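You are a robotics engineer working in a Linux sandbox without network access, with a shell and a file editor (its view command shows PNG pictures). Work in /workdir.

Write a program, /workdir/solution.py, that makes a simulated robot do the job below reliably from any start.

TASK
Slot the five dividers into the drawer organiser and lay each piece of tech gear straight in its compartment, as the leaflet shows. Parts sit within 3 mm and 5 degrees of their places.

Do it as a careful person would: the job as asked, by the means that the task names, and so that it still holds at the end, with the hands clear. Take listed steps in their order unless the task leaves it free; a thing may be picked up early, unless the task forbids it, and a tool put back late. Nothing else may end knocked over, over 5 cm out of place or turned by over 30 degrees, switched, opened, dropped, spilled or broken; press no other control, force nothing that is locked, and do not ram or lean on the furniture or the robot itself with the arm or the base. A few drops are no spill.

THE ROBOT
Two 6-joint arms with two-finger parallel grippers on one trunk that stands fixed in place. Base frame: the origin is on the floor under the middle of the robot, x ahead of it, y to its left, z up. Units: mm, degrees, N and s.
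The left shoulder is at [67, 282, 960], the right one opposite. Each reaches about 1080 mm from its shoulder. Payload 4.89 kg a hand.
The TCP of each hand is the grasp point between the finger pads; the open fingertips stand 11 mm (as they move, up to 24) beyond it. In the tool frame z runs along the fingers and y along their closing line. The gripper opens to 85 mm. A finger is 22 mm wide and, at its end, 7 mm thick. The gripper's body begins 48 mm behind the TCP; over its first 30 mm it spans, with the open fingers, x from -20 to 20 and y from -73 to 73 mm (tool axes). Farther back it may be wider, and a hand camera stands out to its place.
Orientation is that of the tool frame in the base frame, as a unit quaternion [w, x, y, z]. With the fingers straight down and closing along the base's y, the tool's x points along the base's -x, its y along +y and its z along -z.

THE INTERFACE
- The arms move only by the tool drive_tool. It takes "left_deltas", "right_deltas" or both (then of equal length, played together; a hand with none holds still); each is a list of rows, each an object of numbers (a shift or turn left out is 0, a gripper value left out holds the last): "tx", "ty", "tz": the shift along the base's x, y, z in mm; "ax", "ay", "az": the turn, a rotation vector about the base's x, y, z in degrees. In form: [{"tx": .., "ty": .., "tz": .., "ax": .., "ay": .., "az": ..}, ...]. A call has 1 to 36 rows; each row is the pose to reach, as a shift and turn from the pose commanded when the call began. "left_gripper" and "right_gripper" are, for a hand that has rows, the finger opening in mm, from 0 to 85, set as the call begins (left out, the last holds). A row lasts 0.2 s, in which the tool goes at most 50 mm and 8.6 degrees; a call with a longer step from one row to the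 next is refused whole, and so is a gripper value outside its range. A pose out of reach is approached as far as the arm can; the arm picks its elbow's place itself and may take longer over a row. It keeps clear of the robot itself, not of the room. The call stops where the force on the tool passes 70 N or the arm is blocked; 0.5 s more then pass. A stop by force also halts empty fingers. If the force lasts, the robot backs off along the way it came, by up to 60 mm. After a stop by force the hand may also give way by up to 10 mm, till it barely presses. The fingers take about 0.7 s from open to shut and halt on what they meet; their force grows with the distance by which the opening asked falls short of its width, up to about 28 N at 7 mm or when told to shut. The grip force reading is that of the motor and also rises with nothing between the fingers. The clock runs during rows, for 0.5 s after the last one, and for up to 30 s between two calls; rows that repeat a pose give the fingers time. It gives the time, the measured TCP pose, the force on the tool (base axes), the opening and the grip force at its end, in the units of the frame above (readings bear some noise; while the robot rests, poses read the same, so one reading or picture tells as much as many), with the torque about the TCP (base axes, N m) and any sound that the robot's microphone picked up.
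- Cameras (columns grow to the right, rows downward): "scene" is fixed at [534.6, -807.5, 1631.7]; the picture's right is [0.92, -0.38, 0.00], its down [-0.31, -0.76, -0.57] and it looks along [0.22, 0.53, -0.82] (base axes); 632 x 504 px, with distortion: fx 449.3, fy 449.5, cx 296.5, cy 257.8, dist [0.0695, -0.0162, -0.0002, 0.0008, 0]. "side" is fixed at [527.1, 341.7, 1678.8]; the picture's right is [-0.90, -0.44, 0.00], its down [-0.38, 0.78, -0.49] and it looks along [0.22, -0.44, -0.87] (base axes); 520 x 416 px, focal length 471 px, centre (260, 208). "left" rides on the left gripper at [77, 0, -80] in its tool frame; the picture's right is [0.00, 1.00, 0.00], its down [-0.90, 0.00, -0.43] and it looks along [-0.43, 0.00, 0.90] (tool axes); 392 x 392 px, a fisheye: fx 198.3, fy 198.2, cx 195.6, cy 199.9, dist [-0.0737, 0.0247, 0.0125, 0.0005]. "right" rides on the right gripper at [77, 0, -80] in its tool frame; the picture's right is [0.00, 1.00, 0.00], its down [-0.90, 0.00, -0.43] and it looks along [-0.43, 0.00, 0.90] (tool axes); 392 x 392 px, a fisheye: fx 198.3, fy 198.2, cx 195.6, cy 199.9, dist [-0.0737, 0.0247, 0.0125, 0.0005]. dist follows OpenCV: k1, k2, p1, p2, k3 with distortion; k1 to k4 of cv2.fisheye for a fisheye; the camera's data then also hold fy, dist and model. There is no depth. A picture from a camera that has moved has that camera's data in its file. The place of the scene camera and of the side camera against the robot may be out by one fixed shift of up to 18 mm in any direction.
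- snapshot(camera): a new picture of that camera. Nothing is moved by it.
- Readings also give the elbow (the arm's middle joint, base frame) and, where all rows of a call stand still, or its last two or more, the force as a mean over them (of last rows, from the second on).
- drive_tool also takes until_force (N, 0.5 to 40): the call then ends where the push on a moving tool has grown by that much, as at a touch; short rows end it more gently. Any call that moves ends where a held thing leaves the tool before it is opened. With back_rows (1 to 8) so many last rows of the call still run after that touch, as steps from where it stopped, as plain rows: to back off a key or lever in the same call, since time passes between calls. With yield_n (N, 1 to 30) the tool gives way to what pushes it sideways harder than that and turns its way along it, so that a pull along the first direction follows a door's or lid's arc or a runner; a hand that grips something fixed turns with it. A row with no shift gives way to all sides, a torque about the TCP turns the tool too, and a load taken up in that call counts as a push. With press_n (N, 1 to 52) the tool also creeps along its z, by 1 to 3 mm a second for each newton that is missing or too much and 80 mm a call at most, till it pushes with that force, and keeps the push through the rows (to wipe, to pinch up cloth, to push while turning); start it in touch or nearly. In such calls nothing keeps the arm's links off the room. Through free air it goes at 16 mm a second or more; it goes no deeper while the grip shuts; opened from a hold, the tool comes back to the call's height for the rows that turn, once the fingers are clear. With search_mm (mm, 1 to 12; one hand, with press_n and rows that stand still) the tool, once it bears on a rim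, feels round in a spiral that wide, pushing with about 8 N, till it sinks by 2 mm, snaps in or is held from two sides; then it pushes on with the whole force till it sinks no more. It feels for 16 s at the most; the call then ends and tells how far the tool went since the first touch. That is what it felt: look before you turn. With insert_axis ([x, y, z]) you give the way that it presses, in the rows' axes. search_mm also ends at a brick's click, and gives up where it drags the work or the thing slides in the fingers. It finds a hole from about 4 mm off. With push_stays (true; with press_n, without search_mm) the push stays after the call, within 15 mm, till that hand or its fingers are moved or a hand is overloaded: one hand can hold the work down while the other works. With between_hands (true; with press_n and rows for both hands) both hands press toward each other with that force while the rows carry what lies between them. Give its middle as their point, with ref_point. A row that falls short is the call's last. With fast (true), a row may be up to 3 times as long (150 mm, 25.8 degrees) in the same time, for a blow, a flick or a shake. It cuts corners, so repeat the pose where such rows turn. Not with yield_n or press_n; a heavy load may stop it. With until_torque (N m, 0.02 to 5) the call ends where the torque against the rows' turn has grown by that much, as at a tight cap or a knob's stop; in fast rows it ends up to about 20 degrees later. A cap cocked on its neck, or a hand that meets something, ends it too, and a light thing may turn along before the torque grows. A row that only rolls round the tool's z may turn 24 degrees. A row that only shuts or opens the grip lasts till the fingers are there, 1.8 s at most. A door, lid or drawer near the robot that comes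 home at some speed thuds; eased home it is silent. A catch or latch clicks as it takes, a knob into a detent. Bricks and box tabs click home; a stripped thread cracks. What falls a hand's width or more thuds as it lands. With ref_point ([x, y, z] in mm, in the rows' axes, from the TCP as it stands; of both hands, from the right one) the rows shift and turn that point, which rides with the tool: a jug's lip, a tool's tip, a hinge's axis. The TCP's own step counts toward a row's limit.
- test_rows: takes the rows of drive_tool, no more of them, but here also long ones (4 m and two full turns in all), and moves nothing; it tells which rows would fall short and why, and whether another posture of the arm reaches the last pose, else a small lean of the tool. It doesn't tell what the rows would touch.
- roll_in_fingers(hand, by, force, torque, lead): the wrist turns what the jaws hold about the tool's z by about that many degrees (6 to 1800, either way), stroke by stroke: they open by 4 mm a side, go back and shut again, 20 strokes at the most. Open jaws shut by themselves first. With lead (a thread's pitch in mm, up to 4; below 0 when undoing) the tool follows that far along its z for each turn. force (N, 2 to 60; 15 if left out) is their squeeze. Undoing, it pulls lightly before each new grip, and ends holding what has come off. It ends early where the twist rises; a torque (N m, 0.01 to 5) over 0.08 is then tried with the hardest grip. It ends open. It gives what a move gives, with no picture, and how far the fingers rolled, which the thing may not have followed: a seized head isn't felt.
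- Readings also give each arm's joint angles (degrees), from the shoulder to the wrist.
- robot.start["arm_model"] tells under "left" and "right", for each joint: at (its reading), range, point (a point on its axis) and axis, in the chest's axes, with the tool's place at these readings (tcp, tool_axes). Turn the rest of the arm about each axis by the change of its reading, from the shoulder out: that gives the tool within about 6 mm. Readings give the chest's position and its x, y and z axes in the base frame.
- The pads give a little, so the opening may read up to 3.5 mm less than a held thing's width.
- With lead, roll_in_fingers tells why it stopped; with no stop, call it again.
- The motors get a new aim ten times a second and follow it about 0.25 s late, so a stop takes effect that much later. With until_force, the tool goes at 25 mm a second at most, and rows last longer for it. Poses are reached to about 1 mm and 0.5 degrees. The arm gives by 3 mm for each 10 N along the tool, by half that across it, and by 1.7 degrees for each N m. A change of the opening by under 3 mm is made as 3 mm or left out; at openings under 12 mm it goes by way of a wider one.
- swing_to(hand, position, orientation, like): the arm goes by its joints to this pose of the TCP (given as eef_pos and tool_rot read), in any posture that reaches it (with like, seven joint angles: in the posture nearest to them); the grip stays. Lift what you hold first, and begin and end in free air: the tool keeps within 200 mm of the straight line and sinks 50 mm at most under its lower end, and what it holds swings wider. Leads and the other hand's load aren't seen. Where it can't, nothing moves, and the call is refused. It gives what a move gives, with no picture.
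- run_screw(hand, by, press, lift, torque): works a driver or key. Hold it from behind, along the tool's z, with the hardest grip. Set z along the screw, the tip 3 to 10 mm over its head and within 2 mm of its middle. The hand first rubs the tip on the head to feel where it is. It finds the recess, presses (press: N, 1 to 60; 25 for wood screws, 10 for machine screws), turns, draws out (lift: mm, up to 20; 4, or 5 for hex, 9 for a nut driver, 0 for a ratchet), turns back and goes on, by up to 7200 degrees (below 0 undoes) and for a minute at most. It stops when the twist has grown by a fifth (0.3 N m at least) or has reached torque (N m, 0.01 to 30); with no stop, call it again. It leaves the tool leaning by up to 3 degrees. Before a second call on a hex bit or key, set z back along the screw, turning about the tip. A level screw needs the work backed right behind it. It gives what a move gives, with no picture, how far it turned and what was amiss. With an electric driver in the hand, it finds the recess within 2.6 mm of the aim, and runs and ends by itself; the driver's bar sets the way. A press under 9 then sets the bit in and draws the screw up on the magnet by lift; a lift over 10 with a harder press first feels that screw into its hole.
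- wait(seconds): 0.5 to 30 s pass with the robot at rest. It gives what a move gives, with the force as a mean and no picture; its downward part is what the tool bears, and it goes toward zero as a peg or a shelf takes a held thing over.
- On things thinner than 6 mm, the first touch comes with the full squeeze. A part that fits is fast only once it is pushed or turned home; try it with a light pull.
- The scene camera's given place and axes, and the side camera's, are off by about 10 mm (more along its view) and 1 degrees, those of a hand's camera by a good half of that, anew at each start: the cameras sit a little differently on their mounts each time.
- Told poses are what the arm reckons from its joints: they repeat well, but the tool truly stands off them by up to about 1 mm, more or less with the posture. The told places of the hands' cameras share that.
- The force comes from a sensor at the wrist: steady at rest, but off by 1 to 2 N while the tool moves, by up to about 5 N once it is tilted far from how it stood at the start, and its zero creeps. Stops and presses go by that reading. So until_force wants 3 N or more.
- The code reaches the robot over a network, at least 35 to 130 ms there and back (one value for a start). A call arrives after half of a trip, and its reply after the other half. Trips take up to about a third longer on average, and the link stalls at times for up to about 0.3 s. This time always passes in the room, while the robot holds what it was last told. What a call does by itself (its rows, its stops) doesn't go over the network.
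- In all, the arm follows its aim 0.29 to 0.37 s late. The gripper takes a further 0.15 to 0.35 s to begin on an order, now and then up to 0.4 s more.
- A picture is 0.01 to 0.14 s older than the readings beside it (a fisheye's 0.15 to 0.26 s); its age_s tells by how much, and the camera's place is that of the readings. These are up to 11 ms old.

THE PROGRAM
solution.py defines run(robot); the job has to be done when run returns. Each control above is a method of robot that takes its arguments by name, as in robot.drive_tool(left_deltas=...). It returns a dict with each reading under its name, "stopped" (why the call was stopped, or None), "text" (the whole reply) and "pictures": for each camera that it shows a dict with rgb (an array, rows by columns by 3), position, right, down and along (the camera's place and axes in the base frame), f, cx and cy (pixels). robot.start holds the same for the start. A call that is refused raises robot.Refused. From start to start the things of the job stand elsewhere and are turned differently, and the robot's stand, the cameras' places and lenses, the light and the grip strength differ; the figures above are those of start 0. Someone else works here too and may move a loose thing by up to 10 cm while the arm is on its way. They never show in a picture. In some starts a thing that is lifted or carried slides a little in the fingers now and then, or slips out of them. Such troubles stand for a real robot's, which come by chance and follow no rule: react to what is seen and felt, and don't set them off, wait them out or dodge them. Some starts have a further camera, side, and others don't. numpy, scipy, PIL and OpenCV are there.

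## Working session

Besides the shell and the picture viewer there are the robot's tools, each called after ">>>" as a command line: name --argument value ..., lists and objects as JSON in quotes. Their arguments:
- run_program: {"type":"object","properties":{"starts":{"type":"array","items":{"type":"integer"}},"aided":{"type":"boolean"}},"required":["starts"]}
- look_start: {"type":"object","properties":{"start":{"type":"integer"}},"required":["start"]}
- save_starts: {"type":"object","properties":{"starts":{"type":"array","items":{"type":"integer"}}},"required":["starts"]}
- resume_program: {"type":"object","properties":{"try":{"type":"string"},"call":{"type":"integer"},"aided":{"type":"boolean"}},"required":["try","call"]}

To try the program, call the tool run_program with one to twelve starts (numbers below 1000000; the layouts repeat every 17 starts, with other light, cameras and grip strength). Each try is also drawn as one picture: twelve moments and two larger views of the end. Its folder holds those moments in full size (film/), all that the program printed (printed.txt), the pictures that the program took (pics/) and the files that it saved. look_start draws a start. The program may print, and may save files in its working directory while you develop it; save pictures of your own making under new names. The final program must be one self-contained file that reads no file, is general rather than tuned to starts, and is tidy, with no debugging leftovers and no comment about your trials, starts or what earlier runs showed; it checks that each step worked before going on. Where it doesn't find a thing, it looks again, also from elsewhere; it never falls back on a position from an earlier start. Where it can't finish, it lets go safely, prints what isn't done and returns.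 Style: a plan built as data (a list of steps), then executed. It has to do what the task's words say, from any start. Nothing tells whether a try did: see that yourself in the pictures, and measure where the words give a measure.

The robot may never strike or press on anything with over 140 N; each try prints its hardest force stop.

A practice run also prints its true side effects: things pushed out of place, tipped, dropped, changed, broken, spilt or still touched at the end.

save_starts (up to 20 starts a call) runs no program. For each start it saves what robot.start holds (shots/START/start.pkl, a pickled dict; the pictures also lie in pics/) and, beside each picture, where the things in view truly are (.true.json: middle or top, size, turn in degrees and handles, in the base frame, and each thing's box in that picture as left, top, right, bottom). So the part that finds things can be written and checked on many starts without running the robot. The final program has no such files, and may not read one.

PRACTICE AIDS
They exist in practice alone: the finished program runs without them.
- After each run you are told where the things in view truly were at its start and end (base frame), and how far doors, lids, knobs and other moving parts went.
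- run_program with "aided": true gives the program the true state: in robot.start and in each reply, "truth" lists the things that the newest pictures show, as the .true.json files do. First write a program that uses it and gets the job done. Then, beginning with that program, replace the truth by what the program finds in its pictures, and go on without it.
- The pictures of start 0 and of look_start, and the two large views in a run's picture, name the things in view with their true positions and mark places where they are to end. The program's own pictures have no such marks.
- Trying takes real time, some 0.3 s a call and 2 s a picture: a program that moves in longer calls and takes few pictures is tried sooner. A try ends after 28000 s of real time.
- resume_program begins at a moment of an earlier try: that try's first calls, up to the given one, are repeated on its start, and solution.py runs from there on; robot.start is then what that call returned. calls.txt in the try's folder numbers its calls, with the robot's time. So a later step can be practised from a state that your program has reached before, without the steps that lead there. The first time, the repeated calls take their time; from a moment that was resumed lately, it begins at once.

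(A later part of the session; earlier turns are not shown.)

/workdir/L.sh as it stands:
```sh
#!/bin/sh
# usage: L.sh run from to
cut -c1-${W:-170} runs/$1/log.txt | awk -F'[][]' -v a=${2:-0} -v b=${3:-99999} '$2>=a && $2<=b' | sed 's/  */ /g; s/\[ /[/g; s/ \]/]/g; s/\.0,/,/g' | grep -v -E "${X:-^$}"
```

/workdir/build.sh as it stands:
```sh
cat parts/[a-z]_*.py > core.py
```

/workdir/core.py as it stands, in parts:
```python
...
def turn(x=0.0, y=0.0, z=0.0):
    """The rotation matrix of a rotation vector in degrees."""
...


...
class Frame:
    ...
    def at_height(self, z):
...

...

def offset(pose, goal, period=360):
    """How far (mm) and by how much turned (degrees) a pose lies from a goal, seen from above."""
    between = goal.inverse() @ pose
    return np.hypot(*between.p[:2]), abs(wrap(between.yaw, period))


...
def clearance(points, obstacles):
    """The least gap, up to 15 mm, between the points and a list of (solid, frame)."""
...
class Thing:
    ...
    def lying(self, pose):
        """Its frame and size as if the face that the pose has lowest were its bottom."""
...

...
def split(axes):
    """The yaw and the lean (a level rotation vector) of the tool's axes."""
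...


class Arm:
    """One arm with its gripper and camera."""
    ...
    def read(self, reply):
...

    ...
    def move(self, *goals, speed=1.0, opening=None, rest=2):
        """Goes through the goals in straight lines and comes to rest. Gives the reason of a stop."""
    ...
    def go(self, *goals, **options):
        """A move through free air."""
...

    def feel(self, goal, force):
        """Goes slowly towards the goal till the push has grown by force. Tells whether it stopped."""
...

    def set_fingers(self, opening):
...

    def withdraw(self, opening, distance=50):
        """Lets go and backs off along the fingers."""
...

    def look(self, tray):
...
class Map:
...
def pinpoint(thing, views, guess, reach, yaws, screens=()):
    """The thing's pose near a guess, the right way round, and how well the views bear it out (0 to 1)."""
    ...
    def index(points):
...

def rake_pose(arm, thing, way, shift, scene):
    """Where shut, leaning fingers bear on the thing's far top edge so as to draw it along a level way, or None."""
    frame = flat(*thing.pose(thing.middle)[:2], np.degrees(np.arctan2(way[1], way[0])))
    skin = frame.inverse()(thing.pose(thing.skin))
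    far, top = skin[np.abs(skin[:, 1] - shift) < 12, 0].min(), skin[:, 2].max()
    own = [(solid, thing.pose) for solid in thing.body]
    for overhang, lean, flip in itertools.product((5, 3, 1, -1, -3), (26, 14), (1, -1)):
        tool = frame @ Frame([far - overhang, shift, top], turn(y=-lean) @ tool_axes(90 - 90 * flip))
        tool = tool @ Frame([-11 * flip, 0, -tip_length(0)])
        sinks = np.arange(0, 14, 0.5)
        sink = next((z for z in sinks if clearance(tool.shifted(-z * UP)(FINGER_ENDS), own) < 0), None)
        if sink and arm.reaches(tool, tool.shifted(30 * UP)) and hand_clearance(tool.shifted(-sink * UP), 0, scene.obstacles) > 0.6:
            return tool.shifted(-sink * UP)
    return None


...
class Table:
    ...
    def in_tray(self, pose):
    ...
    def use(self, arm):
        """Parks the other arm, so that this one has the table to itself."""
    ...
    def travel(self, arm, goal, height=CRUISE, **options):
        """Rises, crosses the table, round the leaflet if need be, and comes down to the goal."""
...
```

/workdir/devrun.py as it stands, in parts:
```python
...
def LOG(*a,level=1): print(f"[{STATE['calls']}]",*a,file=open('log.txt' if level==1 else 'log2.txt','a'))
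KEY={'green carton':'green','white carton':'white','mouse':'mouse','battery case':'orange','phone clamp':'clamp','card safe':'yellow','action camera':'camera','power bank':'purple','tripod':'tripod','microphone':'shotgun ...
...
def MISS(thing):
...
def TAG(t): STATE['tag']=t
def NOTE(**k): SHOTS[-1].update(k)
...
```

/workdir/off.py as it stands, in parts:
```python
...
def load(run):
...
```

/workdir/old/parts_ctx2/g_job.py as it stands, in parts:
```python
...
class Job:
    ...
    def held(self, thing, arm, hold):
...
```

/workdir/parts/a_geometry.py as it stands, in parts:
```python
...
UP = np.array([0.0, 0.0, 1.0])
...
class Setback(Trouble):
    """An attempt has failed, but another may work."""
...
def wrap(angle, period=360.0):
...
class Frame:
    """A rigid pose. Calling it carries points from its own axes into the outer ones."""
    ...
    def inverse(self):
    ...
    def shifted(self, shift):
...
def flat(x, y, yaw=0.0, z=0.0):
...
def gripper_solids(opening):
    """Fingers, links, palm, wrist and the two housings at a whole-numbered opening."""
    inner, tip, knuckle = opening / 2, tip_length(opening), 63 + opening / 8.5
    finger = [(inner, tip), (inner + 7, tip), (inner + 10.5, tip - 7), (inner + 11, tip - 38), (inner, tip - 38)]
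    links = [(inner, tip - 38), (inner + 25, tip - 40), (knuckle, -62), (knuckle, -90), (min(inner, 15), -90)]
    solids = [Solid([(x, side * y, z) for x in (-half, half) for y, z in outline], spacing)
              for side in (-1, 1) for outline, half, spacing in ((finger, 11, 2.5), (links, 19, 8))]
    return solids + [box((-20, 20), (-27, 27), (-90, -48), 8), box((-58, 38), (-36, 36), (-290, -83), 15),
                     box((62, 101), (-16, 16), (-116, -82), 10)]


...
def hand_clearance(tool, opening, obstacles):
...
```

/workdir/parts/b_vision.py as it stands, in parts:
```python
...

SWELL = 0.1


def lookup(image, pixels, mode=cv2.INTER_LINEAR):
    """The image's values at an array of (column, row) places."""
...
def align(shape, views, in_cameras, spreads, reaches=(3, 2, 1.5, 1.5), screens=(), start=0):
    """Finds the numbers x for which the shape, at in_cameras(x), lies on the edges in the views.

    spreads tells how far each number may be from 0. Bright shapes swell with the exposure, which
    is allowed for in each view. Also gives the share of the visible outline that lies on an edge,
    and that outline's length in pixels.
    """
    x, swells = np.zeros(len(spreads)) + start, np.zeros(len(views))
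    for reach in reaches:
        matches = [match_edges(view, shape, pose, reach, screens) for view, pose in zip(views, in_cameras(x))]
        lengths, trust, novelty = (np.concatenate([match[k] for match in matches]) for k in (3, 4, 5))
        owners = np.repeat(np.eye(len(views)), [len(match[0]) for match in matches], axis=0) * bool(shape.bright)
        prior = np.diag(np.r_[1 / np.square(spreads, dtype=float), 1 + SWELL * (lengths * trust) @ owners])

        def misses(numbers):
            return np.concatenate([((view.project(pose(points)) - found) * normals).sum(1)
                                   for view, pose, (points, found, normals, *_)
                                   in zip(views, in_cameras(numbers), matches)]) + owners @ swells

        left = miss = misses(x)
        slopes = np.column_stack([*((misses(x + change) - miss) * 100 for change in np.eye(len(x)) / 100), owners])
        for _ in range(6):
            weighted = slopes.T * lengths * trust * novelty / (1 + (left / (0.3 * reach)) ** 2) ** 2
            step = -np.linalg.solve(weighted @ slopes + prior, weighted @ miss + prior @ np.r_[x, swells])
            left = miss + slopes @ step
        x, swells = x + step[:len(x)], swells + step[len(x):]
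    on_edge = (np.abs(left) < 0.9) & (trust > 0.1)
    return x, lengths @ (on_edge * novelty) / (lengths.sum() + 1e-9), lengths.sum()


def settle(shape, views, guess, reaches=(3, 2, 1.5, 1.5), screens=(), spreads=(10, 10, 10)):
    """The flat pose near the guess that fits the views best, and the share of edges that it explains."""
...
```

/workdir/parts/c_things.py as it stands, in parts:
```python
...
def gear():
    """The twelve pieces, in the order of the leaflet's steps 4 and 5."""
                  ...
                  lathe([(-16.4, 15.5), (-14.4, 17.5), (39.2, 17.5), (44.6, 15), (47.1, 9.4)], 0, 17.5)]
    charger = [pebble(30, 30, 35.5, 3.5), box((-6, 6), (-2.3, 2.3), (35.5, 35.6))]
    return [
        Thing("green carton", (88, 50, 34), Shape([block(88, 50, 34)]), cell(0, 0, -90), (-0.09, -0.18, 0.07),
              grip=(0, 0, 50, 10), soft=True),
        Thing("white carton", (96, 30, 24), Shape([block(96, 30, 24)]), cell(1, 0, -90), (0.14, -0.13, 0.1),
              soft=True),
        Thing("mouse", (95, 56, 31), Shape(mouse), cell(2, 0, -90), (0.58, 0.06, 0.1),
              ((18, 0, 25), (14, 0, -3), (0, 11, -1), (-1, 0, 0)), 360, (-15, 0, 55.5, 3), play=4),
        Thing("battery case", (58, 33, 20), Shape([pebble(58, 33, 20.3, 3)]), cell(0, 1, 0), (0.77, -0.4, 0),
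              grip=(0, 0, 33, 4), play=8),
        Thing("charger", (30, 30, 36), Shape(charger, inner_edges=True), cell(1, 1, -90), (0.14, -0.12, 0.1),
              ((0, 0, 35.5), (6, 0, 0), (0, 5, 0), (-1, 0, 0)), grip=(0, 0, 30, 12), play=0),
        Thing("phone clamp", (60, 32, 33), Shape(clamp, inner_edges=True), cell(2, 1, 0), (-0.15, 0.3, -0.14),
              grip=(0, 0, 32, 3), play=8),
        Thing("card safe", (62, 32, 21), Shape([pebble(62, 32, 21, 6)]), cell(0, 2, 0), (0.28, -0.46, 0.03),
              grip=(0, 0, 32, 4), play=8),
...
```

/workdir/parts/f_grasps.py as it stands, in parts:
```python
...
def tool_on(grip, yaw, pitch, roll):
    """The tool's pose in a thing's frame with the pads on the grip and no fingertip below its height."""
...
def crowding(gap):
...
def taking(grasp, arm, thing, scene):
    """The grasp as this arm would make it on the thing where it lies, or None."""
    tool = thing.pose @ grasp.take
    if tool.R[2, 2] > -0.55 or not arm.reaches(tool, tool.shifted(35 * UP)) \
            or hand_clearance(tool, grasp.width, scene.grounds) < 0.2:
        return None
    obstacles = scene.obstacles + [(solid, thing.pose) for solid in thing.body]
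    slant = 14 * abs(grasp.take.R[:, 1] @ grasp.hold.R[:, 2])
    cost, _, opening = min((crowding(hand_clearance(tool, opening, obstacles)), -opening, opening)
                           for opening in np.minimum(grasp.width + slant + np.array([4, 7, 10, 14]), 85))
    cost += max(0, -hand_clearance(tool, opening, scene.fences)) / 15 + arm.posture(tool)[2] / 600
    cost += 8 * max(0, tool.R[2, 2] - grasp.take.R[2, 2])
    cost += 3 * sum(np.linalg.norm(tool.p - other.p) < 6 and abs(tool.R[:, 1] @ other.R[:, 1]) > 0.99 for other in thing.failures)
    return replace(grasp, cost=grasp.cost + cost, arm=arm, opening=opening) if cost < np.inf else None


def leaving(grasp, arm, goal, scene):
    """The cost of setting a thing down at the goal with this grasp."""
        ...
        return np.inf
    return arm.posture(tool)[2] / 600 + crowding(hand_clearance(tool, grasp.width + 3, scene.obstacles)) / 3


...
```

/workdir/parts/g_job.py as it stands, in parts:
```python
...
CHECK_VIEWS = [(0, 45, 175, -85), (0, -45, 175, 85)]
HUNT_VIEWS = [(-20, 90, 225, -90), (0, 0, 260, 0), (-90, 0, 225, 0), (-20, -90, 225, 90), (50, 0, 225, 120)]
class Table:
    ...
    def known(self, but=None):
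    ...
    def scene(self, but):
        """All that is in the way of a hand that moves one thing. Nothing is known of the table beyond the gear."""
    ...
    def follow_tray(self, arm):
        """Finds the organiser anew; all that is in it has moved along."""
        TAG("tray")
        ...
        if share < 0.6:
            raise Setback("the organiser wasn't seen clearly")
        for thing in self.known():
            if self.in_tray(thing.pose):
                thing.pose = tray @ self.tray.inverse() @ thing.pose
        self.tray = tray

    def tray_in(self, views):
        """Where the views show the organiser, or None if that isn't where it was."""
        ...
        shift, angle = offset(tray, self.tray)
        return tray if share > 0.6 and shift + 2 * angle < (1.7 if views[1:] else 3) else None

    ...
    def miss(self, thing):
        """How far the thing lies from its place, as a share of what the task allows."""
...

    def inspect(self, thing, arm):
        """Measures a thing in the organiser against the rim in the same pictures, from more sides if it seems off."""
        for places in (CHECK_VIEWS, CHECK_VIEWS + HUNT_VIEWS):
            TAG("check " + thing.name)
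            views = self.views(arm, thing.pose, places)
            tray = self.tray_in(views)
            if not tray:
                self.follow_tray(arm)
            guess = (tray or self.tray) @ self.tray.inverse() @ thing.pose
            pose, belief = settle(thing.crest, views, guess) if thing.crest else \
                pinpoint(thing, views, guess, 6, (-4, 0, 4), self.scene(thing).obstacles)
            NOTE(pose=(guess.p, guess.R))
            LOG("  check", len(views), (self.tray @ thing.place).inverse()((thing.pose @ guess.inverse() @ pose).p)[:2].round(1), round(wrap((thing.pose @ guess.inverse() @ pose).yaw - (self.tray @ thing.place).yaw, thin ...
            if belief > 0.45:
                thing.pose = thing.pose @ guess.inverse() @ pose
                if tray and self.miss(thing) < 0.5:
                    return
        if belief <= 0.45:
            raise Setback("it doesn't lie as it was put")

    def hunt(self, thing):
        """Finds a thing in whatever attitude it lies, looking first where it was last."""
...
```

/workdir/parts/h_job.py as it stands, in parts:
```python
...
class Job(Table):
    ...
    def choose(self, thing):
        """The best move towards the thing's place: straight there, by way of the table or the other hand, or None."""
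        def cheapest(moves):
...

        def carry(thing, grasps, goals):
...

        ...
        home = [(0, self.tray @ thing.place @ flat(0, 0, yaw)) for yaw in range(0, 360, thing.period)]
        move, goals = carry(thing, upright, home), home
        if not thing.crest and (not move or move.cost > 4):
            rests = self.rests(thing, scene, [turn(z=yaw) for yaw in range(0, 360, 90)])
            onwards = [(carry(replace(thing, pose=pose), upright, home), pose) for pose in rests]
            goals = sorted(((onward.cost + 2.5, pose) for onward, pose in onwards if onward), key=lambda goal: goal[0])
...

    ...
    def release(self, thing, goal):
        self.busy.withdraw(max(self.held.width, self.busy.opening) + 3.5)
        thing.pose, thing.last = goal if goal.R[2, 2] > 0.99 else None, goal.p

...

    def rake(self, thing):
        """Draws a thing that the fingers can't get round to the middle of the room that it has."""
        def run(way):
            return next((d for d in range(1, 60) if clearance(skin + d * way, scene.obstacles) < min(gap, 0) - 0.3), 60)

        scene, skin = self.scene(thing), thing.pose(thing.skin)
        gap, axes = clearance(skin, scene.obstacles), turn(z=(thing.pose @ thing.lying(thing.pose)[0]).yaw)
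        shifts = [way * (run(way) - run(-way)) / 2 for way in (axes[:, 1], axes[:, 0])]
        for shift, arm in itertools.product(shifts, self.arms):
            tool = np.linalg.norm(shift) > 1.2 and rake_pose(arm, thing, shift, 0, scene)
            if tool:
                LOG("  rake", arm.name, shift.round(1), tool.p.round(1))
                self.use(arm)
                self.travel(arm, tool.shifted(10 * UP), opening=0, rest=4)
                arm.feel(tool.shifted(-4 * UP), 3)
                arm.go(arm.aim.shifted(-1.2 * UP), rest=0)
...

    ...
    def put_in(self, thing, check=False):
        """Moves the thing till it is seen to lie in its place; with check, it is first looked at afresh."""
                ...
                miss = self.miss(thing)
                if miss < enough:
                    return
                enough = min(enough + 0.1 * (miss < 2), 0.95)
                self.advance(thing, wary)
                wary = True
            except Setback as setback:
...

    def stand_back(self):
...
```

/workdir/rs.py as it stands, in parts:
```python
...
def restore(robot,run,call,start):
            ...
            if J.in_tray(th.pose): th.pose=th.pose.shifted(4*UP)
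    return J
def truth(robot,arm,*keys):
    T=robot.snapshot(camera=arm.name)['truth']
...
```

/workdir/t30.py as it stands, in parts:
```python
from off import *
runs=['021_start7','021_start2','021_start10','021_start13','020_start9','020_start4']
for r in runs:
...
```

```bash
cd /workdir && python - <<'E'
def sub(p,*pairs):
    s=open(p).read()
    for a,b in pairs:
        assert s.count(a)==1,(p,a,s.count(a))
        s=s.replace(a,b)
    open(p,'w').write(s)
open('sub.py','w').write('''def sub(p,*pairs):
    s=open('parts/'+p+'.py').read()
    for a,b in pairs:
        assert s.count(a)==1,(p,a,s.count(a))
        s=s.replace(a,b)
    open('parts/'+p+'.py','w').write(s)
''')
sub('parts/b_vision.py',('SWELL = 0.1\n\n\n',''),('1 + SWELL * (lengths * trust) @ owners','1 + 0.2 * (lengths * trust) @ owners'))
sub('parts/a_geometry.py',('finger = [(inner, tip), (inner + 7, tip), (inner + 10.5, tip - 7), (inner + 11, tip - 38), (inner, tip - 38)]',
 'finger = [(inner + y, tip - z) for y, z in ((0, 0), (7, 0), (11.7, 5), (13.1, 10), (13.2, 38), (0, 38))]'))
sub('parts/c_things.py',('360, (-15, 0, 55.5, 3), play=4)','360, (15, 0, 52, 3), play=4)'))
sub('parts/f_grasps.py',('crowding(hand_clearance(tool, grasp.width + 3, scene.obstacles)) / 3','crowding(hand_clearance(tool, grasp.width, scene.obstacles) + 0.6) / 3'),
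 ('np.array([4, 7, 10, 14])','np.array([3, 5, 7, 10, 14])'))
sub('parts/g_job.py',('''            raise Setback("the organiser wasn't seen clearly")
        for thing in self.known():''','''            raise Setback("the organiser wasn't seen clearly")
        self.shift_tray(tray)

    def shift_tray(self, tray):
        """Takes the organiser, with all that is in it, to stand here."""
        for thing in self.known():'''),('"""Finds the organiser anew; all that is in it has moved along."""','"""Finds the organiser anew."""'),
 ('(1.7 if views[1:] else 3)','(2 if views[1:] else 2.5)'))
s=open('parts/g_job.py').read()
old=s[s.index('    def inspect('):s.index('    def hunt(')]
sub('parts/g_job.py',(old,'''    def inspect(self, thing, arm):
        """Measures a thing in the organiser against the rim in the same pictures, from more sides if it seems off."""
        for places in (CHECK_VIEWS, CHECK_VIEWS + HUNT_VIEWS):
            TAG("check " + thing.name)
            views = self.views(arm, thing.pose, places)
            tray = self.tray_in(views)
            self.shift_tray(tray) if tray else self.follow_tray(arm)
            pose, belief = settle(thing.crest, views, thing.pose) if thing.crest else \\
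                pinpoint(thing, views, thing.pose, 6, (-4, 0, 4), self.scene(thing).obstacles)
            NOTE(pose=(thing.pose.p, thing.pose.R))
            LOG("  check", len(views), (self.tray @ thing.place).inverse()(pose.p)[:2].round(1), round(wrap(pose.yaw - (self.tray @ thing.place).yaw, thing.period), 1), round(belief, 2), "truth", MISS(thing))
            if belief > 0.45:
                thing.pose = pose
                if tray and self.miss(thing) < 0.5:
                    return
        if belief <= 0.45:
            raise Setback("it doesn't lie as it was put")

'''))
sub('parts/h_job.py',('''        self.busy.withdraw(max(self.held.width, self.busy.opening) + 3.5)
''','''        """Lets go, opening no wider than there is room for, or the fingers would jam and lift the organiser."""
        arm, width = self.busy, self.busy.opening + 0.2
        room = hand_clearance(goal @ self.held.hold, width, self.scene(thing).obstacles)
        LOG("  release", width, round(room, 1))
        arm.withdraw(width + np.clip(2 * room - 1, 1.2, 4.5))
'''),('''                if miss < enough:
                    return
''','''                if miss < enough:
                    if thing.crest:
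                        thing.pose = self.tray @ thing.place
                    return
'''))
E
sh build.sh
python - <<'E'
import re
s=open('/workdir/rs.py').read()
s=s.replace("    return J\n","""    A=pickle.load(open(f'/workdir/runs/{run}/shots.pkl','rb'))
    for th in J.gear:
        if th.name not in KEY: th.pose=Frame(*[s for s in A if s['tag']=='top '+th.name and 'pose' in s][0]['pose'])
        th.last=J.tray.p
    return J
""")
open('/workdir/rs.py','w').write(s)
E
cat > exp7.py <<'E'
from rs import *
def main(robot):
    J=restore(robot,'021_start13',345,13); a=J.busy=J.right; G={t.name:t for t in J.gear}
    m=G['mouse']; m.pose=None
    goal=flat(650,140,-90,J.tray.p[2]); hold=tool_on((-15,0,55.5,3),0,0,0)
    a.go(a.aim.shifted(30*UP),(goal@hold).shifted(70*UP),goal@hold); a.withdraw(70); m.pose=goal
    _w=Arm.withdraw
    def w(arm,opening,distance=50):
        arm.load=None; arm.set_fingers(opening); o=arm.opening
        arm.move(arm.aim@Frame([0,0,-9])); f=arm.reply[arm.name+'_force']
        T=robot.snapshot(camera=arm.name)['truth']
        devrun.LOG('  WITHDRAW',round(opening,1),o,f,[(t['name'][:9],t['centre'][2],t.get('tilt')) for t in T if t.get('tilt') or ('divider' in t['name'] and t['centre'][2]!=758) or ('organ' in t['name'] and t['centre'][2]!=757)])
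        _w(arm,opening,distance-9)
    Arm.withdraw=w
    for th in J.gear[2:]: J.put_in(th)
    J.stand_back()
def run(robot): devrun.run(robot,main)
E
```

```text
(no output)
```

>>> resume_program --try "021_start13" --call 345 --aided true

```text
start 13: the program ran to its end; ended at 1715 s after 330 calls; force stops 0; side effects: none; picture: runs/026_start13/film.png
truly, at the start (base frame, mm): drawer organiser middle [714.0, -134.0, 757.0], turned -91.0 degrees; long divider middle [860.0, -82.0, 758.0], turned -90.0 degrees; long divider middle [884.0, -82.0, 758.0], turned -90.0 degrees; short divider middle [908.0, -82.0, 758.0], turned -90.0 degrees; short divider middle [932.0, -82.0, 758.0], turned -90.0 degrees; short divider middle [956.0, -82.0, 758.0], turned -90.0 degrees; pink travel mouse middle [742.0, -557.0, 755.0], turned -73.0 degrees; green clip microphone carton middle [645.0, 152.0, 757.0], turned 55.0 degrees; purple power bank middle [915.0, 145.0, 752.0], turned 175.0 degrees; mini shotgun microphone middle [886.0, -372.0, 757.0], turned -2.0 degrees; white watch strap carton middle [770.0, 308.0, 752.0], turned 127.0 degrees; folded red tripod middle [667.0, -429.0, 753.0], turned 179.0 degrees; blue phone clamp middle [801.0, 132.0, 756.0], turned 4.0 degrees; orange battery case middle [950.0, -481.0, 750.0], turned -50.0 degrees; grey action camera middle [830.0, -446.0, 761.0], turned 171.0 degrees; yellow card safe middle [904.0, 317.0, 750.0], turned 99.0 degrees
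truly, at the end (base frame, mm): drawer organiser middle [717.0, -135.0, 757.0], turned -90.0 degrees; long divider middle [686.0, -134.0, 758.0], turned -90.0 degrees; long divider middle [749.0, -135.0, 758.0], turned -90.0 degrees; short divider middle [718.0, -70.0, 758.0], turned 180.0 degrees; short divider middle [717.0, -135.0, 758.0], turned 180.0 degrees; short divider middle [717.0, -200.0, 758.0], turned 180.0 degrees; pink travel mouse middle [643.0, -13.0, 759.0], turned -90.0 degrees; green clip microphone carton middle [792.0, -13.0, 761.0], turned 90.0 degrees; purple power bank middle [793.0, -256.0, 756.0], turned -90.0 degrees; mini shotgun microphone middle [643.0, -255.0, 761.0], turned -90.0 degrees; white watch strap carton middle [717.0, -13.0, 756.0], turned 90.0 degrees; folded red tripod middle [718.0, -255.0, 757.0], turned -90.0 degrees; blue phone clamp middle [642.0, -102.0, 760.0], turned 0.0 degrees; orange battery case middle [793.0, -104.0, 754.0], turned -1.0 degrees; grey action camera middle [643.0, -166.0, 765.0], turned 0.0 degrees; yellow card safe middle [793.0, -167.0, 754.0], turned 180.0 degrees
```

```bash
cd /workdir; X="closed False|hover|sight" ./L.sh 026_start13; python ev.py 026_start13
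```

```text
[6] mouse [('right', 66, [90, 0, -0, 0.0], [15, 0, 23.6])] cost 0.6 to [-75. 122. 4.] [0. 0. 1.]
[13] over [-1.1 0.5 -0.1] 0 [0.1 -0.1 42.1] [0.08 0.24 0.12]
[13] tray [-0.1 1.3 0.] -0.11 0.83
[14] down [0.6 -0.1 -0.2] 52.0
[14] release 52.2 1.8
[17] WITHDRAW 54.9 54.4 [0.7, -0.4, 0.1] []
[24] tray [0.3 1. 0.] -0.14 1.0
[24] check 2 [1. 1.] -3.2 0.74 truth [0.5 0.1 -0.5] -1
[43] tray [0.3 -0.4 0.] 0.02 1.0
[43] check 7 [0.8 0.2] -0.4 0.79 truth [0.5 0.2 -0.5] -1
[46] battery case [('right', 47, [-50, 0, -0, 0.0], [0, 0, 27.1])] cost 1.0 to [75. 32. 4.] [0. 0. 1.]
[53] over [-0.5 0.2 -0.6] 0 [-0.1 0.1 42.2] [0.11 -0. 0.05]
[53] tray [-0.5 0. 0.] 0.11 0.91
[54] down [0.8 -0. 0.1] 32.8
[54] release 33.0 0.4
[57] WITHDRAW 34.2 32.8 [0.6, -0.7, -1.1] []
[64] tray [0. -0.4 0.] -0.01 1.0
[64] check 2 [0.4 0.] -0.6 0.95 truth [-0.2 -0.5 0.] -1
[66] charger [('right', 44, [58, 0, -0, 0.0], [0, 0, 35.4])] cost 0.4 to [-0. 32. 4.] [0. 0. 1.]
[74] over None [0.1 -0.3 42.3] [-0.11 0.34 -0.05]
[74] tray [0. -0. 0.] -0.03 1.0
[75] down [0.5 -0.2 0.2] 30.0
[75] release 30.2 1.9
[78] WITHDRAW 33.0 32.8 [0.9, -0.5, 0.4] []
[85] tray [0. -0.3 0.] 0.02 1.0
[85] check 2 [0.1 0.7] 0.5 0.97 truth None
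[89] phone clamp [('left', 46, [3, 0, -0, 0.0], [0, 0, 26.2])] cost 0.8 to [-75. 32. 4.] [0. 0. 1.]
[96] over [-1.3 1.9 -0.1] 0 [-0.3 0. 42.2] [0.12 0.11 0.13]
[96] tray [0.2 0.5 0.] -0.04 0.97
[97] down [0.4 -0.3 -0.1] 32.0
[97] release 32.2 0.8
[100] WITHDRAW 33.4 33.6 [-0.4, -0.5, -0.9] []
[107] tray [-0.1 0.5 0.] -0.1 1.0
[107] check 2 [-0.4 1.2] 0.1 0.74 truth [-0.3 0.4 -0.5] 0
[110] card safe [('left', 46, [-81, -10, -2, 0.0], [2.1, -0, 28.8])] cost 1.4 to [75. -32. 4.] [0. 0. 1.]
[118] over [1. -1.6 -2.4] -0 tilt 1 vs 0 [-0.1 0. 42.5] [0.06 -0.21 -0.22]
[118] tray [-0.3 0.7 0.] 0.03 0.9
[119] down [0.1 0. 2.4] 32.0
[119] release 32.2 0.8
[122] WITHDRAW 33.4 33.6 [-0.2, 0.2, -0.3] [('short div', 758, 2)]
[129] tray [0. 0.1 0.] 0.06 1.0
[129] check 2 [0.3 0.3] -0.6 0.89 truth [1.2 -0.4 -0.5] 0
[133] earbud case [('right', 46, [-12, 0, -0, 0.0], [0, 0, 28.2])] cost 0.9 to [0. -32. 4.] [0. 0. 1.]
[140] over None [0.3 -0. 41.9] [0.16 -0. 0.11]
[140] tray [-0. -0. 0.] -0.0 1.0
[141] down [0.5 0.1 0.7] 32.0
[141] release 32.2 0.9
[144] WITHDRAW 33.4 33.2 [0, -1, 0.7] [('long divi', 758, 1), ('long divi', 758, 2)]
[153] tray [0.2 0.2 0.] 0.14 1.0
[153] check 2 [-1.2 -0.3] -0.0 0.74 truth None
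[155] action camera [('right', 40, [-10, 0, -0, 0.0], [-11, 3, 41.7])] cost 3.7 to [6. 300. 0.] [0. 0. 1.]
[163] down [0.5 0.4 4.5] 26.0
[164] down [0.5 0.3 4.5] 26.0
[164] release 26.2 15.0
[167] WITHDRAW 30.7 31.2 [0.7, -1.2, 0.1] []
[173] action camera [('left', 40, [-90, 0, -0, 0.0], [-11, 3, 41.7])] cost 1.0 to [-75. -32. 4.] [0. 0. 1.]
[181] over [-0.3 1.7 -0.4] 0 [-0.1 0.5 42.1] [0.23 -0. -0.08]
[181] tray [0.3 0.7 0.] -0.05 0.96
[182] down [0.7 -0. 0.1] 26.0
[182] release 26.2 0.9
[185] WITHDRAW 27.4 26.8 [-1.2, -1, -0.1] [('short div', 758, 1)]
[192] tray [-0.1 1. 0.] -0.21 1.0
[192] check 2 [0.4 0.5] 0.3 0.7 truth [0.3 0.3 0.] 1
[194] power bank [('left', 64, [-6, 0, -0, 0.0], [0, 0, 26.0])] cost 2.9 to [-10. 300. 0.] [0. 0. 1.]
[202] down [0.8 0.1 0.3] 50.4
[202] release 50.6 15.0
[205] WITHDRAW 55.1 55.2 [-0.4, -1.1, -0.2] [('short div', 758, 1)]
[210] power bank [('right', 64, [1, 0, -0, 0.0], [0, 0, 26.0])] cost 0.3 to [75. -122. 4.] [0. 0. 1.]
[218] over [0.9 0.7 -0.5] -1 tilt 1 vs 0 [-0.1 0.1 42.1] [0.08 0.08 0.02]
[218] tray [-0.1 0.5 0.] 0.01 0.96
[219] down [0. 0. 0.1] 50.0
[219] release 50.2 2.8
[222] WITHDRAW 54.7 55.2 [0.9, -0.9, 0.1] [('short div', 758, 1)]
[230] tray [-0.8 0.7 0.] 0.02 0.87
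[230] check 2 [2.2 2.6] -0.4 0.93 truth [1.4 1. 0.] -1
[248] tray [1.3 -0.5 0.] 0.11 0.98
[248] check 7 [2.1 1.1] -0.2 0.9 truth [1.5 0.8 0.] -1
[248] power bank [('right', 53, [-91, 10, -0, 0.0], [1.7, 0, 27.6])] cost 4.7 to [75. -122. 4.] [0. 0. 1.]
[256] over [-1.9 0.1 -2.5] -1 [-0.2 -0.1 43.1] [-0.18 0.1 0.14]
[256] tray [-0.2 0.8 0.] 0.13 0.88
[257] down [0.3 0.1 2.4] 50.0
[257] release 50.2 2.8
[260] WITHDRAW 54.7 54.8 [-2.3, -0.3, -2.1] []
[267] tray [0.1 0.2 0.] 0.09 0.87
[267] check 2 [-0.4 1.2] -0.3 0.97 truth [-1.4 1.6 0.] 0
[269] tripod [('right', 40, [-1, 0, -0, 0.0], [6, 0, 26.2])] cost 0.2 to [-0. -122. 4.] [0. 0. 1.]
[277] over [1.1 0.9 -0.8] -1 [0.7 0.1 42.3] [0.24 0.08 -0.13]
[277] tray [0.1 -0.3 0.] -0.02 0.95
[278] down [0. -0.3 0.3] 26.0
[278] release 26.2 3.8
[281] WITHDRAW 30.7 31.2 [0.6, -1.2, -0.1] []
[289] tray [0.5 -0.3 0.] -0.08 1.0
[289] check 2 [1.5 0.3] 0.3 0.8 truth [1. 1.8 0.] 0
[307] tray [-0.3 -0. 0.] 0.06 0.99
[307] check 7 [1.5 0.5] 0.1 0.8 truth [1. 1.6 0.] 0
[309] microphone [('right', 49, [-2, 0, -0, 0.0], [4, 0, 30.0])] cost 0.2 to [-75. -122. 4.] [0. 0. 1.]
[317] over [-1.1 0.3 -0.2] 0 [0.1 -0.1 42.3] [0.08 -0.24 -0.1]
[317] tray [0.1 -0.2 0.] -0.12 0.9
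[318] down [0.6 -0. -0.2] 34.8
[318] release 35.0 10.3
[321] WITHDRAW 39.5 39.6 [0.1, -0.6, 0.0] []
[328] tray [-0.2 -0. 0.] -0.06 1.0
[328] check 2 [-0.5 1.4] 0.1 0.92 truth [-1.5 1.8 -0.5] 0
[330] end, cpu 36 pictures 78 t 1715.2
026_start13 carton 0.8/0 carton 0.6/0 mouse 0.5/0 case 1.0/1 clamp 0.6/0 safe 1.2/0 camera 1.3/0 bank 2.2/0 tripod 1.9/0 microp 2.3/0
```

```bash
cd /workdir && python - <<'E'
from sub import sub
sub('g_job',('''            tray = self.tray_in(views)
            self.shift_tray(tray) if tray else self.follow_tray(arm)
''','''            tray = self.tray_in(views)
            if tray:
                self.shift_tray(halfway(self.tray, tray))
            else:
                self.follow_tray(arm)
            seen = tray @ self.tray.inverse() if tray else Frame()
'''),('''settle(thing.crest, views, thing.pose) if thing.crest else \\
                pinpoint(thing, views, thing.pose, 6, (-4, 0, 4), self.scene(thing).obstacles)
''','''settle(thing.crest, views, seen @ thing.pose) if thing.crest else \\
                pinpoint(thing, views, seen @ thing.pose, 6, (-4, 0, 4), self.scene(thing).obstacles)
            pose = seen.inverse() @ pose
'''))
sub('a_geometry',('''def offset(pose''','''def halfway(first, second):
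    """The pose between two flat ones."""
    between = first.inverse() @ second
    return first @ flat(*between.p[:2] / 2, between.yaw / 2)


def offset(pose'''))
s=open('rs.py').read()
s=s.replace("        th.last=J.tray.p\n","""        if th.name not in KEY and any(s['tag']=='check '+th.name for s in S): th.pose=J.tray@th.place
        th.last=J.tray.p
""")
open('rs.py','w').write(s)
E
sh build.sh; grep -n -E "microphone|check" runs/021_start13/log.txt | sed -n '/microphone/,$p' | head -4 | cut -c1-120
```

```text
211:[693] microphone [('right', 49.0, [-2.0, 0.0, -0.0, 0.0], [4.0, 0.0, 30.0])] cost 0.2 to [ -75. -122.    4.] [0. 0. 
218:[709]   check 2 [0.6 1.1] -0.1 0.92 truth [-0.1  1.4 -0.5] -0
220:[714]   check 2 [ 0.1 -1. ] 0.0 0.99 truth [ 0.1 -1.4  0. ] 1
222:[720]   check 2 [ 0.3 -1. ] 0.1 0.99 truth [-0.  -0.4  0. ] 1
```

```bash
cd /workdir && cat > exp7.py <<'E'
from rs import *
LOG=devrun.LOG
def push(J,th,local):
    shift=th.pose.R@np.array([*local,0.]); scene=J.scene(th)
    for arm in J.arms:
        tool=rake_pose(arm,th,shift,0,scene)
        if tool: break
    else: return LOG('NO RAKE',th.name,local)
    J.use(arm); J.travel(arm,tool.shifted(10*UP),opening=0,rest=4)
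    f=arm.feel(tool.shifted(-4*UP),3); dz=arm.pose.p[2]-tool.p[2]
    arm.go(arm.aim.shifted(-1.2*UP),rest=0); F=arm.reply[arm.name+'_force']
    arm.go(arm.aim.shifted(shift),speed=0.05); F2=arm.reply[arm.name+'_force']
    arm.withdraw(0); arm.go(arm.aim.shifted(40*UP),opening=85)
    devrun.TAG('x'); arm.look(J.tray)
    LOG('PUSH',th.name,local,np.round(np.hstack(split(tool.R))),'felt',f,round(dz,1),F,F2,'truth',devrun.MISS(th),truth(robot_[0],arm,'organiser'))
    th.pose=th.pose.shifted(shift); return True
robot_=[]
def main(robot):
    robot_.append(robot)
    J=restore(robot,'021_start13',709,13); J.busy=J.right; G={t.name:t for t in J.gear}
    for name,d in (('battery case',(0,6)),('card safe',(6,0)),('mouse',(0,6)),('white carton',(0,6)),('phone clamp',(5,0)),('tripod',(0,-6)),('microphone',(5,0)),('power bank',(0,6)),('action camera',(0,6)),('green carton',(5,0))):
        try: push(J,G[name],d)
        except Trouble as e: LOG('TROUBLE',e)
    J.stand_back()
def run(robot): devrun.run(robot,main)
E
```

```text
(no output)
```

>>> resume_program --try "021_start13" --call 709 --aided true

```text
start 13: the program ran to its end; ended at 2078 s after 94 calls; force stops 0; side effects: none; picture: runs/027_start13/film.png
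truly, at the start (base frame, mm): drawer organiser middle [714.0, -134.0, 757.0], turned -91.0 degrees; long divider middle [860.0, -82.0, 758.0], turned -90.0 degrees; long divider middle [884.0, -82.0, 758.0], turned -90.0 degrees; short divider middle [908.0, -82.0, 758.0], turned -90.0 degrees; short divider middle [932.0, -82.0, 758.0], turned -90.0 degrees; short divider middle [956.0, -82.0, 758.0], turned -90.0 degrees; pink travel mouse middle [742.0, -557.0, 755.0], turned -73.0 degrees; green clip microphone carton middle [645.0, 152.0, 757.0], turned 55.0 degrees; purple power bank middle [915.0, 145.0, 752.0], turned 175.0 degrees; mini shotgun microphone middle [886.0, -372.0, 757.0], turned -2.0 degrees; white watch strap carton middle [770.0, 308.0, 752.0], turned 127.0 degrees; folded red tripod middle [667.0, -429.0, 753.0], turned 179.0 degrees; blue phone clamp middle [801.0, 132.0, 756.0], turned 4.0 degrees; orange battery case middle [950.0, -481.0, 750.0], turned -50.0 degrees; grey action camera middle [830.0, -446.0, 761.0], turned 171.0 degrees; yellow card safe middle [904.0, 317.0, 750.0], turned 99.0 degrees
truly, at the end (base frame, mm): drawer organiser middle [716.0, -133.0, 757.0], turned -91.0 degrees; long divider middle [684.0, -132.0, 758.0], turned -91.0 degrees; long divider middle [748.0, -133.0, 758.0], turned -91.0 degrees; short divider middle [717.0, -68.0, 758.0], turned 179.0 degrees; short divider middle [716.0, -133.0, 758.0], turned 179.0 degrees; short divider middle [716.0, -198.0, 758.0], turned 179.0 degrees; pink travel mouse middle [648.0, -12.0, 759.0], turned -92.0 degrees; green clip microphone carton middle [795.0, -9.0, 761.0], turned 91.0 degrees; purple power bank middle [713.0, 88.0, 752.0], turned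 161.0 degrees; mini shotgun microphone middle [886.0, -372.0, 757.0], turned -2.0 degrees; white watch strap carton middle [711.0, -11.0, 756.0], turned 89.0 degrees; folded red tripod middle [667.0, -429.0, 753.0], turned 179.0 degrees; blue phone clamp middle [646.0, -98.0, 760.0], turned -1.0 degrees; orange battery case middle [793.0, -96.0, 754.0], turned 0.0 degrees; grey action camera middle [697.0, 3.0, 801.0], turned -1.0 degrees; yellow card safe middle [785.0, -165.0, 754.0], turned 179.0 degrees
```

```bash
cd /workdir; W=230 X="closed False|hover|sight" ./L.sh 027_start13
```

```text
[9] PUSH battery case (0, 6) [90. 26. -0. 0.] felt True 1.0 [0.3, -0.7, 3.2] [1, -3.1, 2.3] truth [1.6 5.9 0.] 1 [('organiser', [716, -133, 757], -91, 0)]
[18] PUSH card safe (6, 0) [-1. 0. 14. -0.] felt True 1.8 [0.3, -0.7, 3.3] [2.6, -0.6, 3.6] truth [-5.6 0.8 -0.5] -0 [('organiser', [716, -133, 757], -91, 0)]
[27] PUSH mouse (0, 6) [-2. -1. -26. 0.] felt True -0.7 [-0.2, -2.7, 4.3] [-3, -1.3, 4.7] truth [1.8 5.6 -0.5] -1 [('organiser', [716, -133, 757], -91, 0)]
[37] PUSH white carton (0, 6) [180. 0. 26. -0.] felt True 0.2 [0.5, -0.3, 3.1] [3.3, -0.6, 2.5] truth [0.1 -6.4 0.] -0 [('organiser', [716, -133, 757], -91, 0)]
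[47] PUSH phone clamp (5, 0) [-1. -0. -26. 0.] felt True 1.1 [1, -1.9, 4.0] [-1.9, -2, 5.4] truth [4.6 2.2 -0.5] -0 [('organiser', [716, -133, 757], -91, 0)]
[56] PUSH tripod (0, -6) [0. -0. 26. 0.] felt False -4.6 [0.2, -0.6, 0.3] [0.7, -0.8, 0.4] truth [177.6 -45.5 -4.] -90 [('organiser', [716, -133, 757], -91, 0)]
[65] PUSH microphone (5, 0) [-91. -26. 0. 0.] felt False -3.7 [0.2, -3.9, 5.5] [0.6, -1, 1.0] truth [115. 247.8 -4.5] 89 [('organiser', [716, -133, 757], -91, 0)]
[74] PUSH power bank (0, 6) [-1. -0. -26. 0.] felt False -3.8 [0.3, -2.2, 1.5] [0.5, -2, 1.2] truth [-342. -80.6 -4.] -108 [('organiser', [716, -133, 757], -91, 0)]
[83] PUSH action camera (0, 6) [90. 26. -0. 0.] felt False -4.0 [0.8, -1.5, 0.2] [0.8, -1.5, -0.2] truth [54.4 167.8 36.] -0 tilt 98 vs 0 [('organiser', [716, -133, 757], -91, 0)]
[92] PUSH green carton (5, 0) [90. 26. -0. 0.] felt True 1.4 [0.2, -0.9, 2.6] [1.3, -2.2, 2.7] truth [-2.9 2.5 0.] 2 [('organiser', [716, -133, 757], -91, 0)]
[94] end, cpu 1 pictures 10 t 2078.4
```

```bash
cd /workdir && python - <<'E'
from sub import sub
s=open('parts/h_job.py').read()
old=s[s.index('    def rake('):s.index('        for shift, arm in itertools.product(shifts, self.arms):')]
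sub('h_job',(old,'''    def rake(self, thing):
        """Draws a thing that the fingers can't get round square against a side, or else to the middle of its room."""
        def run(way):
            steps = np.arange(0.5, 60, 0.5)
            return next((step for step in steps if clearance(skin + step * way, scene.obstacles) < min(gap, 0) - 0.3), 60)

        scene, skin, (lying, size) = self.scene(thing), thing.pose(thing.bulk.points), thing.lying(thing.pose)
        yaw, gap = (thing.pose @ lying).yaw, clearance(skin, scene.obstacles)
        skew = wrap(yaw - self.tray.yaw, 90) * self.in_tray(thing.pose)
        along, across, _ = turn(z=yaw - skew).T
        shifts = sorted((way * (run(way) - run(-way)) / 2 for way in (across, along)), key=np.linalg.norm, reverse=True)
        if abs(skew) > 3:
            swing = size[0] / 2 * np.sin(np.radians(abs(skew)))
            shifts[:0] = [way * (run(way) + swing) for way in sorted((across, -across), key=run)]
'''),('rake_pose(arm, thing, shift, 0, scene)','rake_pose(arm, thing, shift, scene)'),
('''        move, goals = carry(thing, upright, home), home
''','''        move, goals = carry(thing, upright, home), home
        if not thing.crest and self.miss(thing) < 8:
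            return move if move and move.cost < 4 else None
'''),
('''"""The best move towards the thing's place: straight there, by way of the table or the other hand, or None."""''','''"""The best move towards the thing's place: straight there, by way of the table or the other hand; None to rake it."""'''))
sub('f_grasps',('def rake_pose(arm, thing, way, shift, scene):','def rake_pose(arm, thing, way, scene):'),
('np.abs(skin[:, 1] - shift) < 12','np.abs(skin[:, 1]) < 12'),('Frame([far - overhang, shift, top]','Frame([far - overhang, 0, top]'))
E
sh build.sh
cat > exp7.py <<'E'
from rs import *
LOG=devrun.LOG
def push(J,th,local,aside=0):
    shift=th.pose.R@np.array([*local,0.]); scene=J.scene(th)
    for arm in J.arms:
        tool=rake_pose(arm,th,shift,scene)
        if tool: break
    else: return LOG('NO RAKE',th.name,local)
    tool=tool.shifted(th.pose.R[:,0]*aside)
    J.use(arm); J.travel(arm,tool.shifted(10*UP),opening=0,rest=4)
    arm.feel(tool.shifted(-4*UP),3)
    arm.go(arm.aim.shifted(-1.2*UP),rest=0); arm.go(arm.aim.shifted(shift),speed=0.05); arm.withdraw(0)
    th.pose,th.last=None,th.pose.p
def main(robot):
    J=restore(robot,'021_start13',709,13); J.busy=J.right; G={t.name:t for t in J.gear}
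    for a in J.arms: a.go(a.aim.at_height(max(a.aim.p[2],900)))
    G['tripod'].pose=flat(667,-429,179,J.tray.p[2])@flat(3,0); G['microphone'].pose=flat(886,-372,-2,J.tray.p[2]); G['power bank'].pose=flat(713,88,161,J.tray.p[2])
    G['action camera'].pose=None; G['action camera'].last=np.array([680,-40,760.])
    J.put_in(G['action camera'])
    for name,d,aside in (('battery case',(0,6),12),('mouse',(0,6),0),('card safe',(6,0),0),('white carton',(0,7),22)):
        try: push(J,G[name],d,aside); J.put_in(G[name])
        except Trouble as e: LOG('TROUBLE',e)
    J.stand_back()
def run(robot): devrun.run(robot,main)
E
```

```text
(no output)
```

>>> resume_program --try "021_start13" --call 709 --aided true

```text
start 13: the program ran to its end; ended at 2113 s after 70 calls; force stops 0; side effects: none; picture: runs/028_start13/film.png
truly, at the start (base frame, mm): drawer organiser middle [714.0, -134.0, 757.0], turned -91.0 degrees; long divider middle [860.0, -82.0, 758.0], turned -90.0 degrees; long divider middle [884.0, -82.0, 758.0], turned -90.0 degrees; short divider middle [908.0, -82.0, 758.0], turned -90.0 degrees; short divider middle [932.0, -82.0, 758.0], turned -90.0 degrees; short divider middle [956.0, -82.0, 758.0], turned -90.0 degrees; pink travel mouse middle [742.0, -557.0, 755.0], turned -73.0 degrees; green clip microphone carton middle [645.0, 152.0, 757.0], turned 55.0 degrees; purple power bank middle [915.0, 145.0, 752.0], turned 175.0 degrees; mini shotgun microphone middle [886.0, -372.0, 757.0], turned -2.0 degrees; white watch strap carton middle [770.0, 308.0, 752.0], turned 127.0 degrees; folded red tripod middle [667.0, -429.0, 753.0], turned 179.0 degrees; blue phone clamp middle [801.0, 132.0, 756.0], turned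 4.0 degrees; orange battery case middle [950.0, -481.0, 750.0], turned -50.0 degrees; grey action camera middle [830.0, -446.0, 761.0], turned 171.0 degrees; yellow card safe middle [904.0, 317.0, 750.0], turned 99.0 degrees
truly, at the end (base frame, mm): drawer organiser middle [716.0, -133.0, 757.0], turned -91.0 degrees; long divider middle [685.0, -133.0, 758.0], turned -91.0 degrees; long divider middle [748.0, -133.0, 758.0], turned -91.0 degrees; short divider middle [717.0, -68.0, 758.0], turned 179.0 degrees; short divider middle [716.0, -133.0, 758.0], turned 179.0 degrees; short divider middle [716.0, -198.0, 758.0], turned 179.0 degrees; pink travel mouse middle [643.0, -12.0, 759.0], turned -92.0 degrees; green clip microphone carton middle [795.0, -14.0, 761.0], turned 91.0 degrees; purple power bank middle [713.0, 87.0, 752.0], turned 161.0 degrees; mini shotgun microphone middle [886.0, -372.0, 757.0], turned -2.0 degrees; white watch strap carton middle [717.0, -11.0, 756.0], turned 90.0 degrees; folded red tripod middle [667.0, -429.0, 753.0], turned 179.0 degrees; blue phone clamp middle [642.0, -99.0, 760.0], turned -1.0 degrees; orange battery case middle [793.0, -102.0, 754.0], turned 0.0 degrees; grey action camera middle [676.0, 26.0, 794.0], turned 93.0 degrees; yellow card safe middle [792.0, -165.0, 754.0], turned 179.0 degrees
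Traceback (most recent call last):
  File "/workdir/devrun.py", line 65, in run
    try: (main or core.run)(Spy(robot))
         ~~~~~~~~~~~~~~~~~~^^^^^^^^^^^^
  File "/workdir/exp7.py", line 19, in main
    J.put_in(G['action camera'])
    ~~~~~~~~^^^^^^^^^^^^^^^^^^^^
  File "/workdir/core.py", line 1670, in put_in
    self.advance(thing, wary)
    ~~~~~~~~~~~~^^^^^^^^^^^^^
  File "/workdir/core.py", line 1622, in advance
    return self.rake(thing)
           ~~~~~~~~~^^^^^^^
  File "/workdir/core.py", line 1610, in rake
    raise Trouble("no way to take it was found")
core.Trouble: no way to take it was found
```

```bash
cd /workdir; W=230 X="closed False|hover|sight| tray " ./L.sh 028_start13
```

```text
[12] hunt [680. -40. 740.] -> [3.9 32.2 34.] [1. -0. -0.] 92 merit 0.34 truth [19.6 124.8 54.4] 1 tilt 2 vs 90
[23] hunt [688. -44. 740.] -> [-8.6 104.1 24.2] [0.05 0.69 0.72] -90 merit 0.34 truth [-55. -1.9 46.3] 3 tilt 2 vs 44
[35] hunt [690. 136. 740.] -> [-42.6 166.3 55.] [-0.05 0.01 -1.] -89 merit 0.59 truth [6.2 0.2 1.1] 2 tilt 2 vs 177
[47] hunt [686. -224. 740.] -> [-67.8 -44.2 22.2] [-0.13 -0.99 -0.05] 3 merit 0.61 truth [35.1 -45.8 200.1] 90 tilt 2 vs 93
[58] hunt [888. -47. 740.] -> [284.9 156.7 39.9] [-0.11 -0.19 0.98] -82 merit 0.73 truth [-55.6 -318.7 -53.2] -5 tilt 2 vs 13
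[70] hunt [890. 133. 740.] -> [277.2 209.8 37.3] [0.03 0.79 -0.62] 78 merit 0.85 truth [-110.5 -171.4 -251.8] 15 tilt 2 vs 128
[70] Traceback (most recent call last):
[70] end, cpu 68 pictures 30 t 2112.7
```

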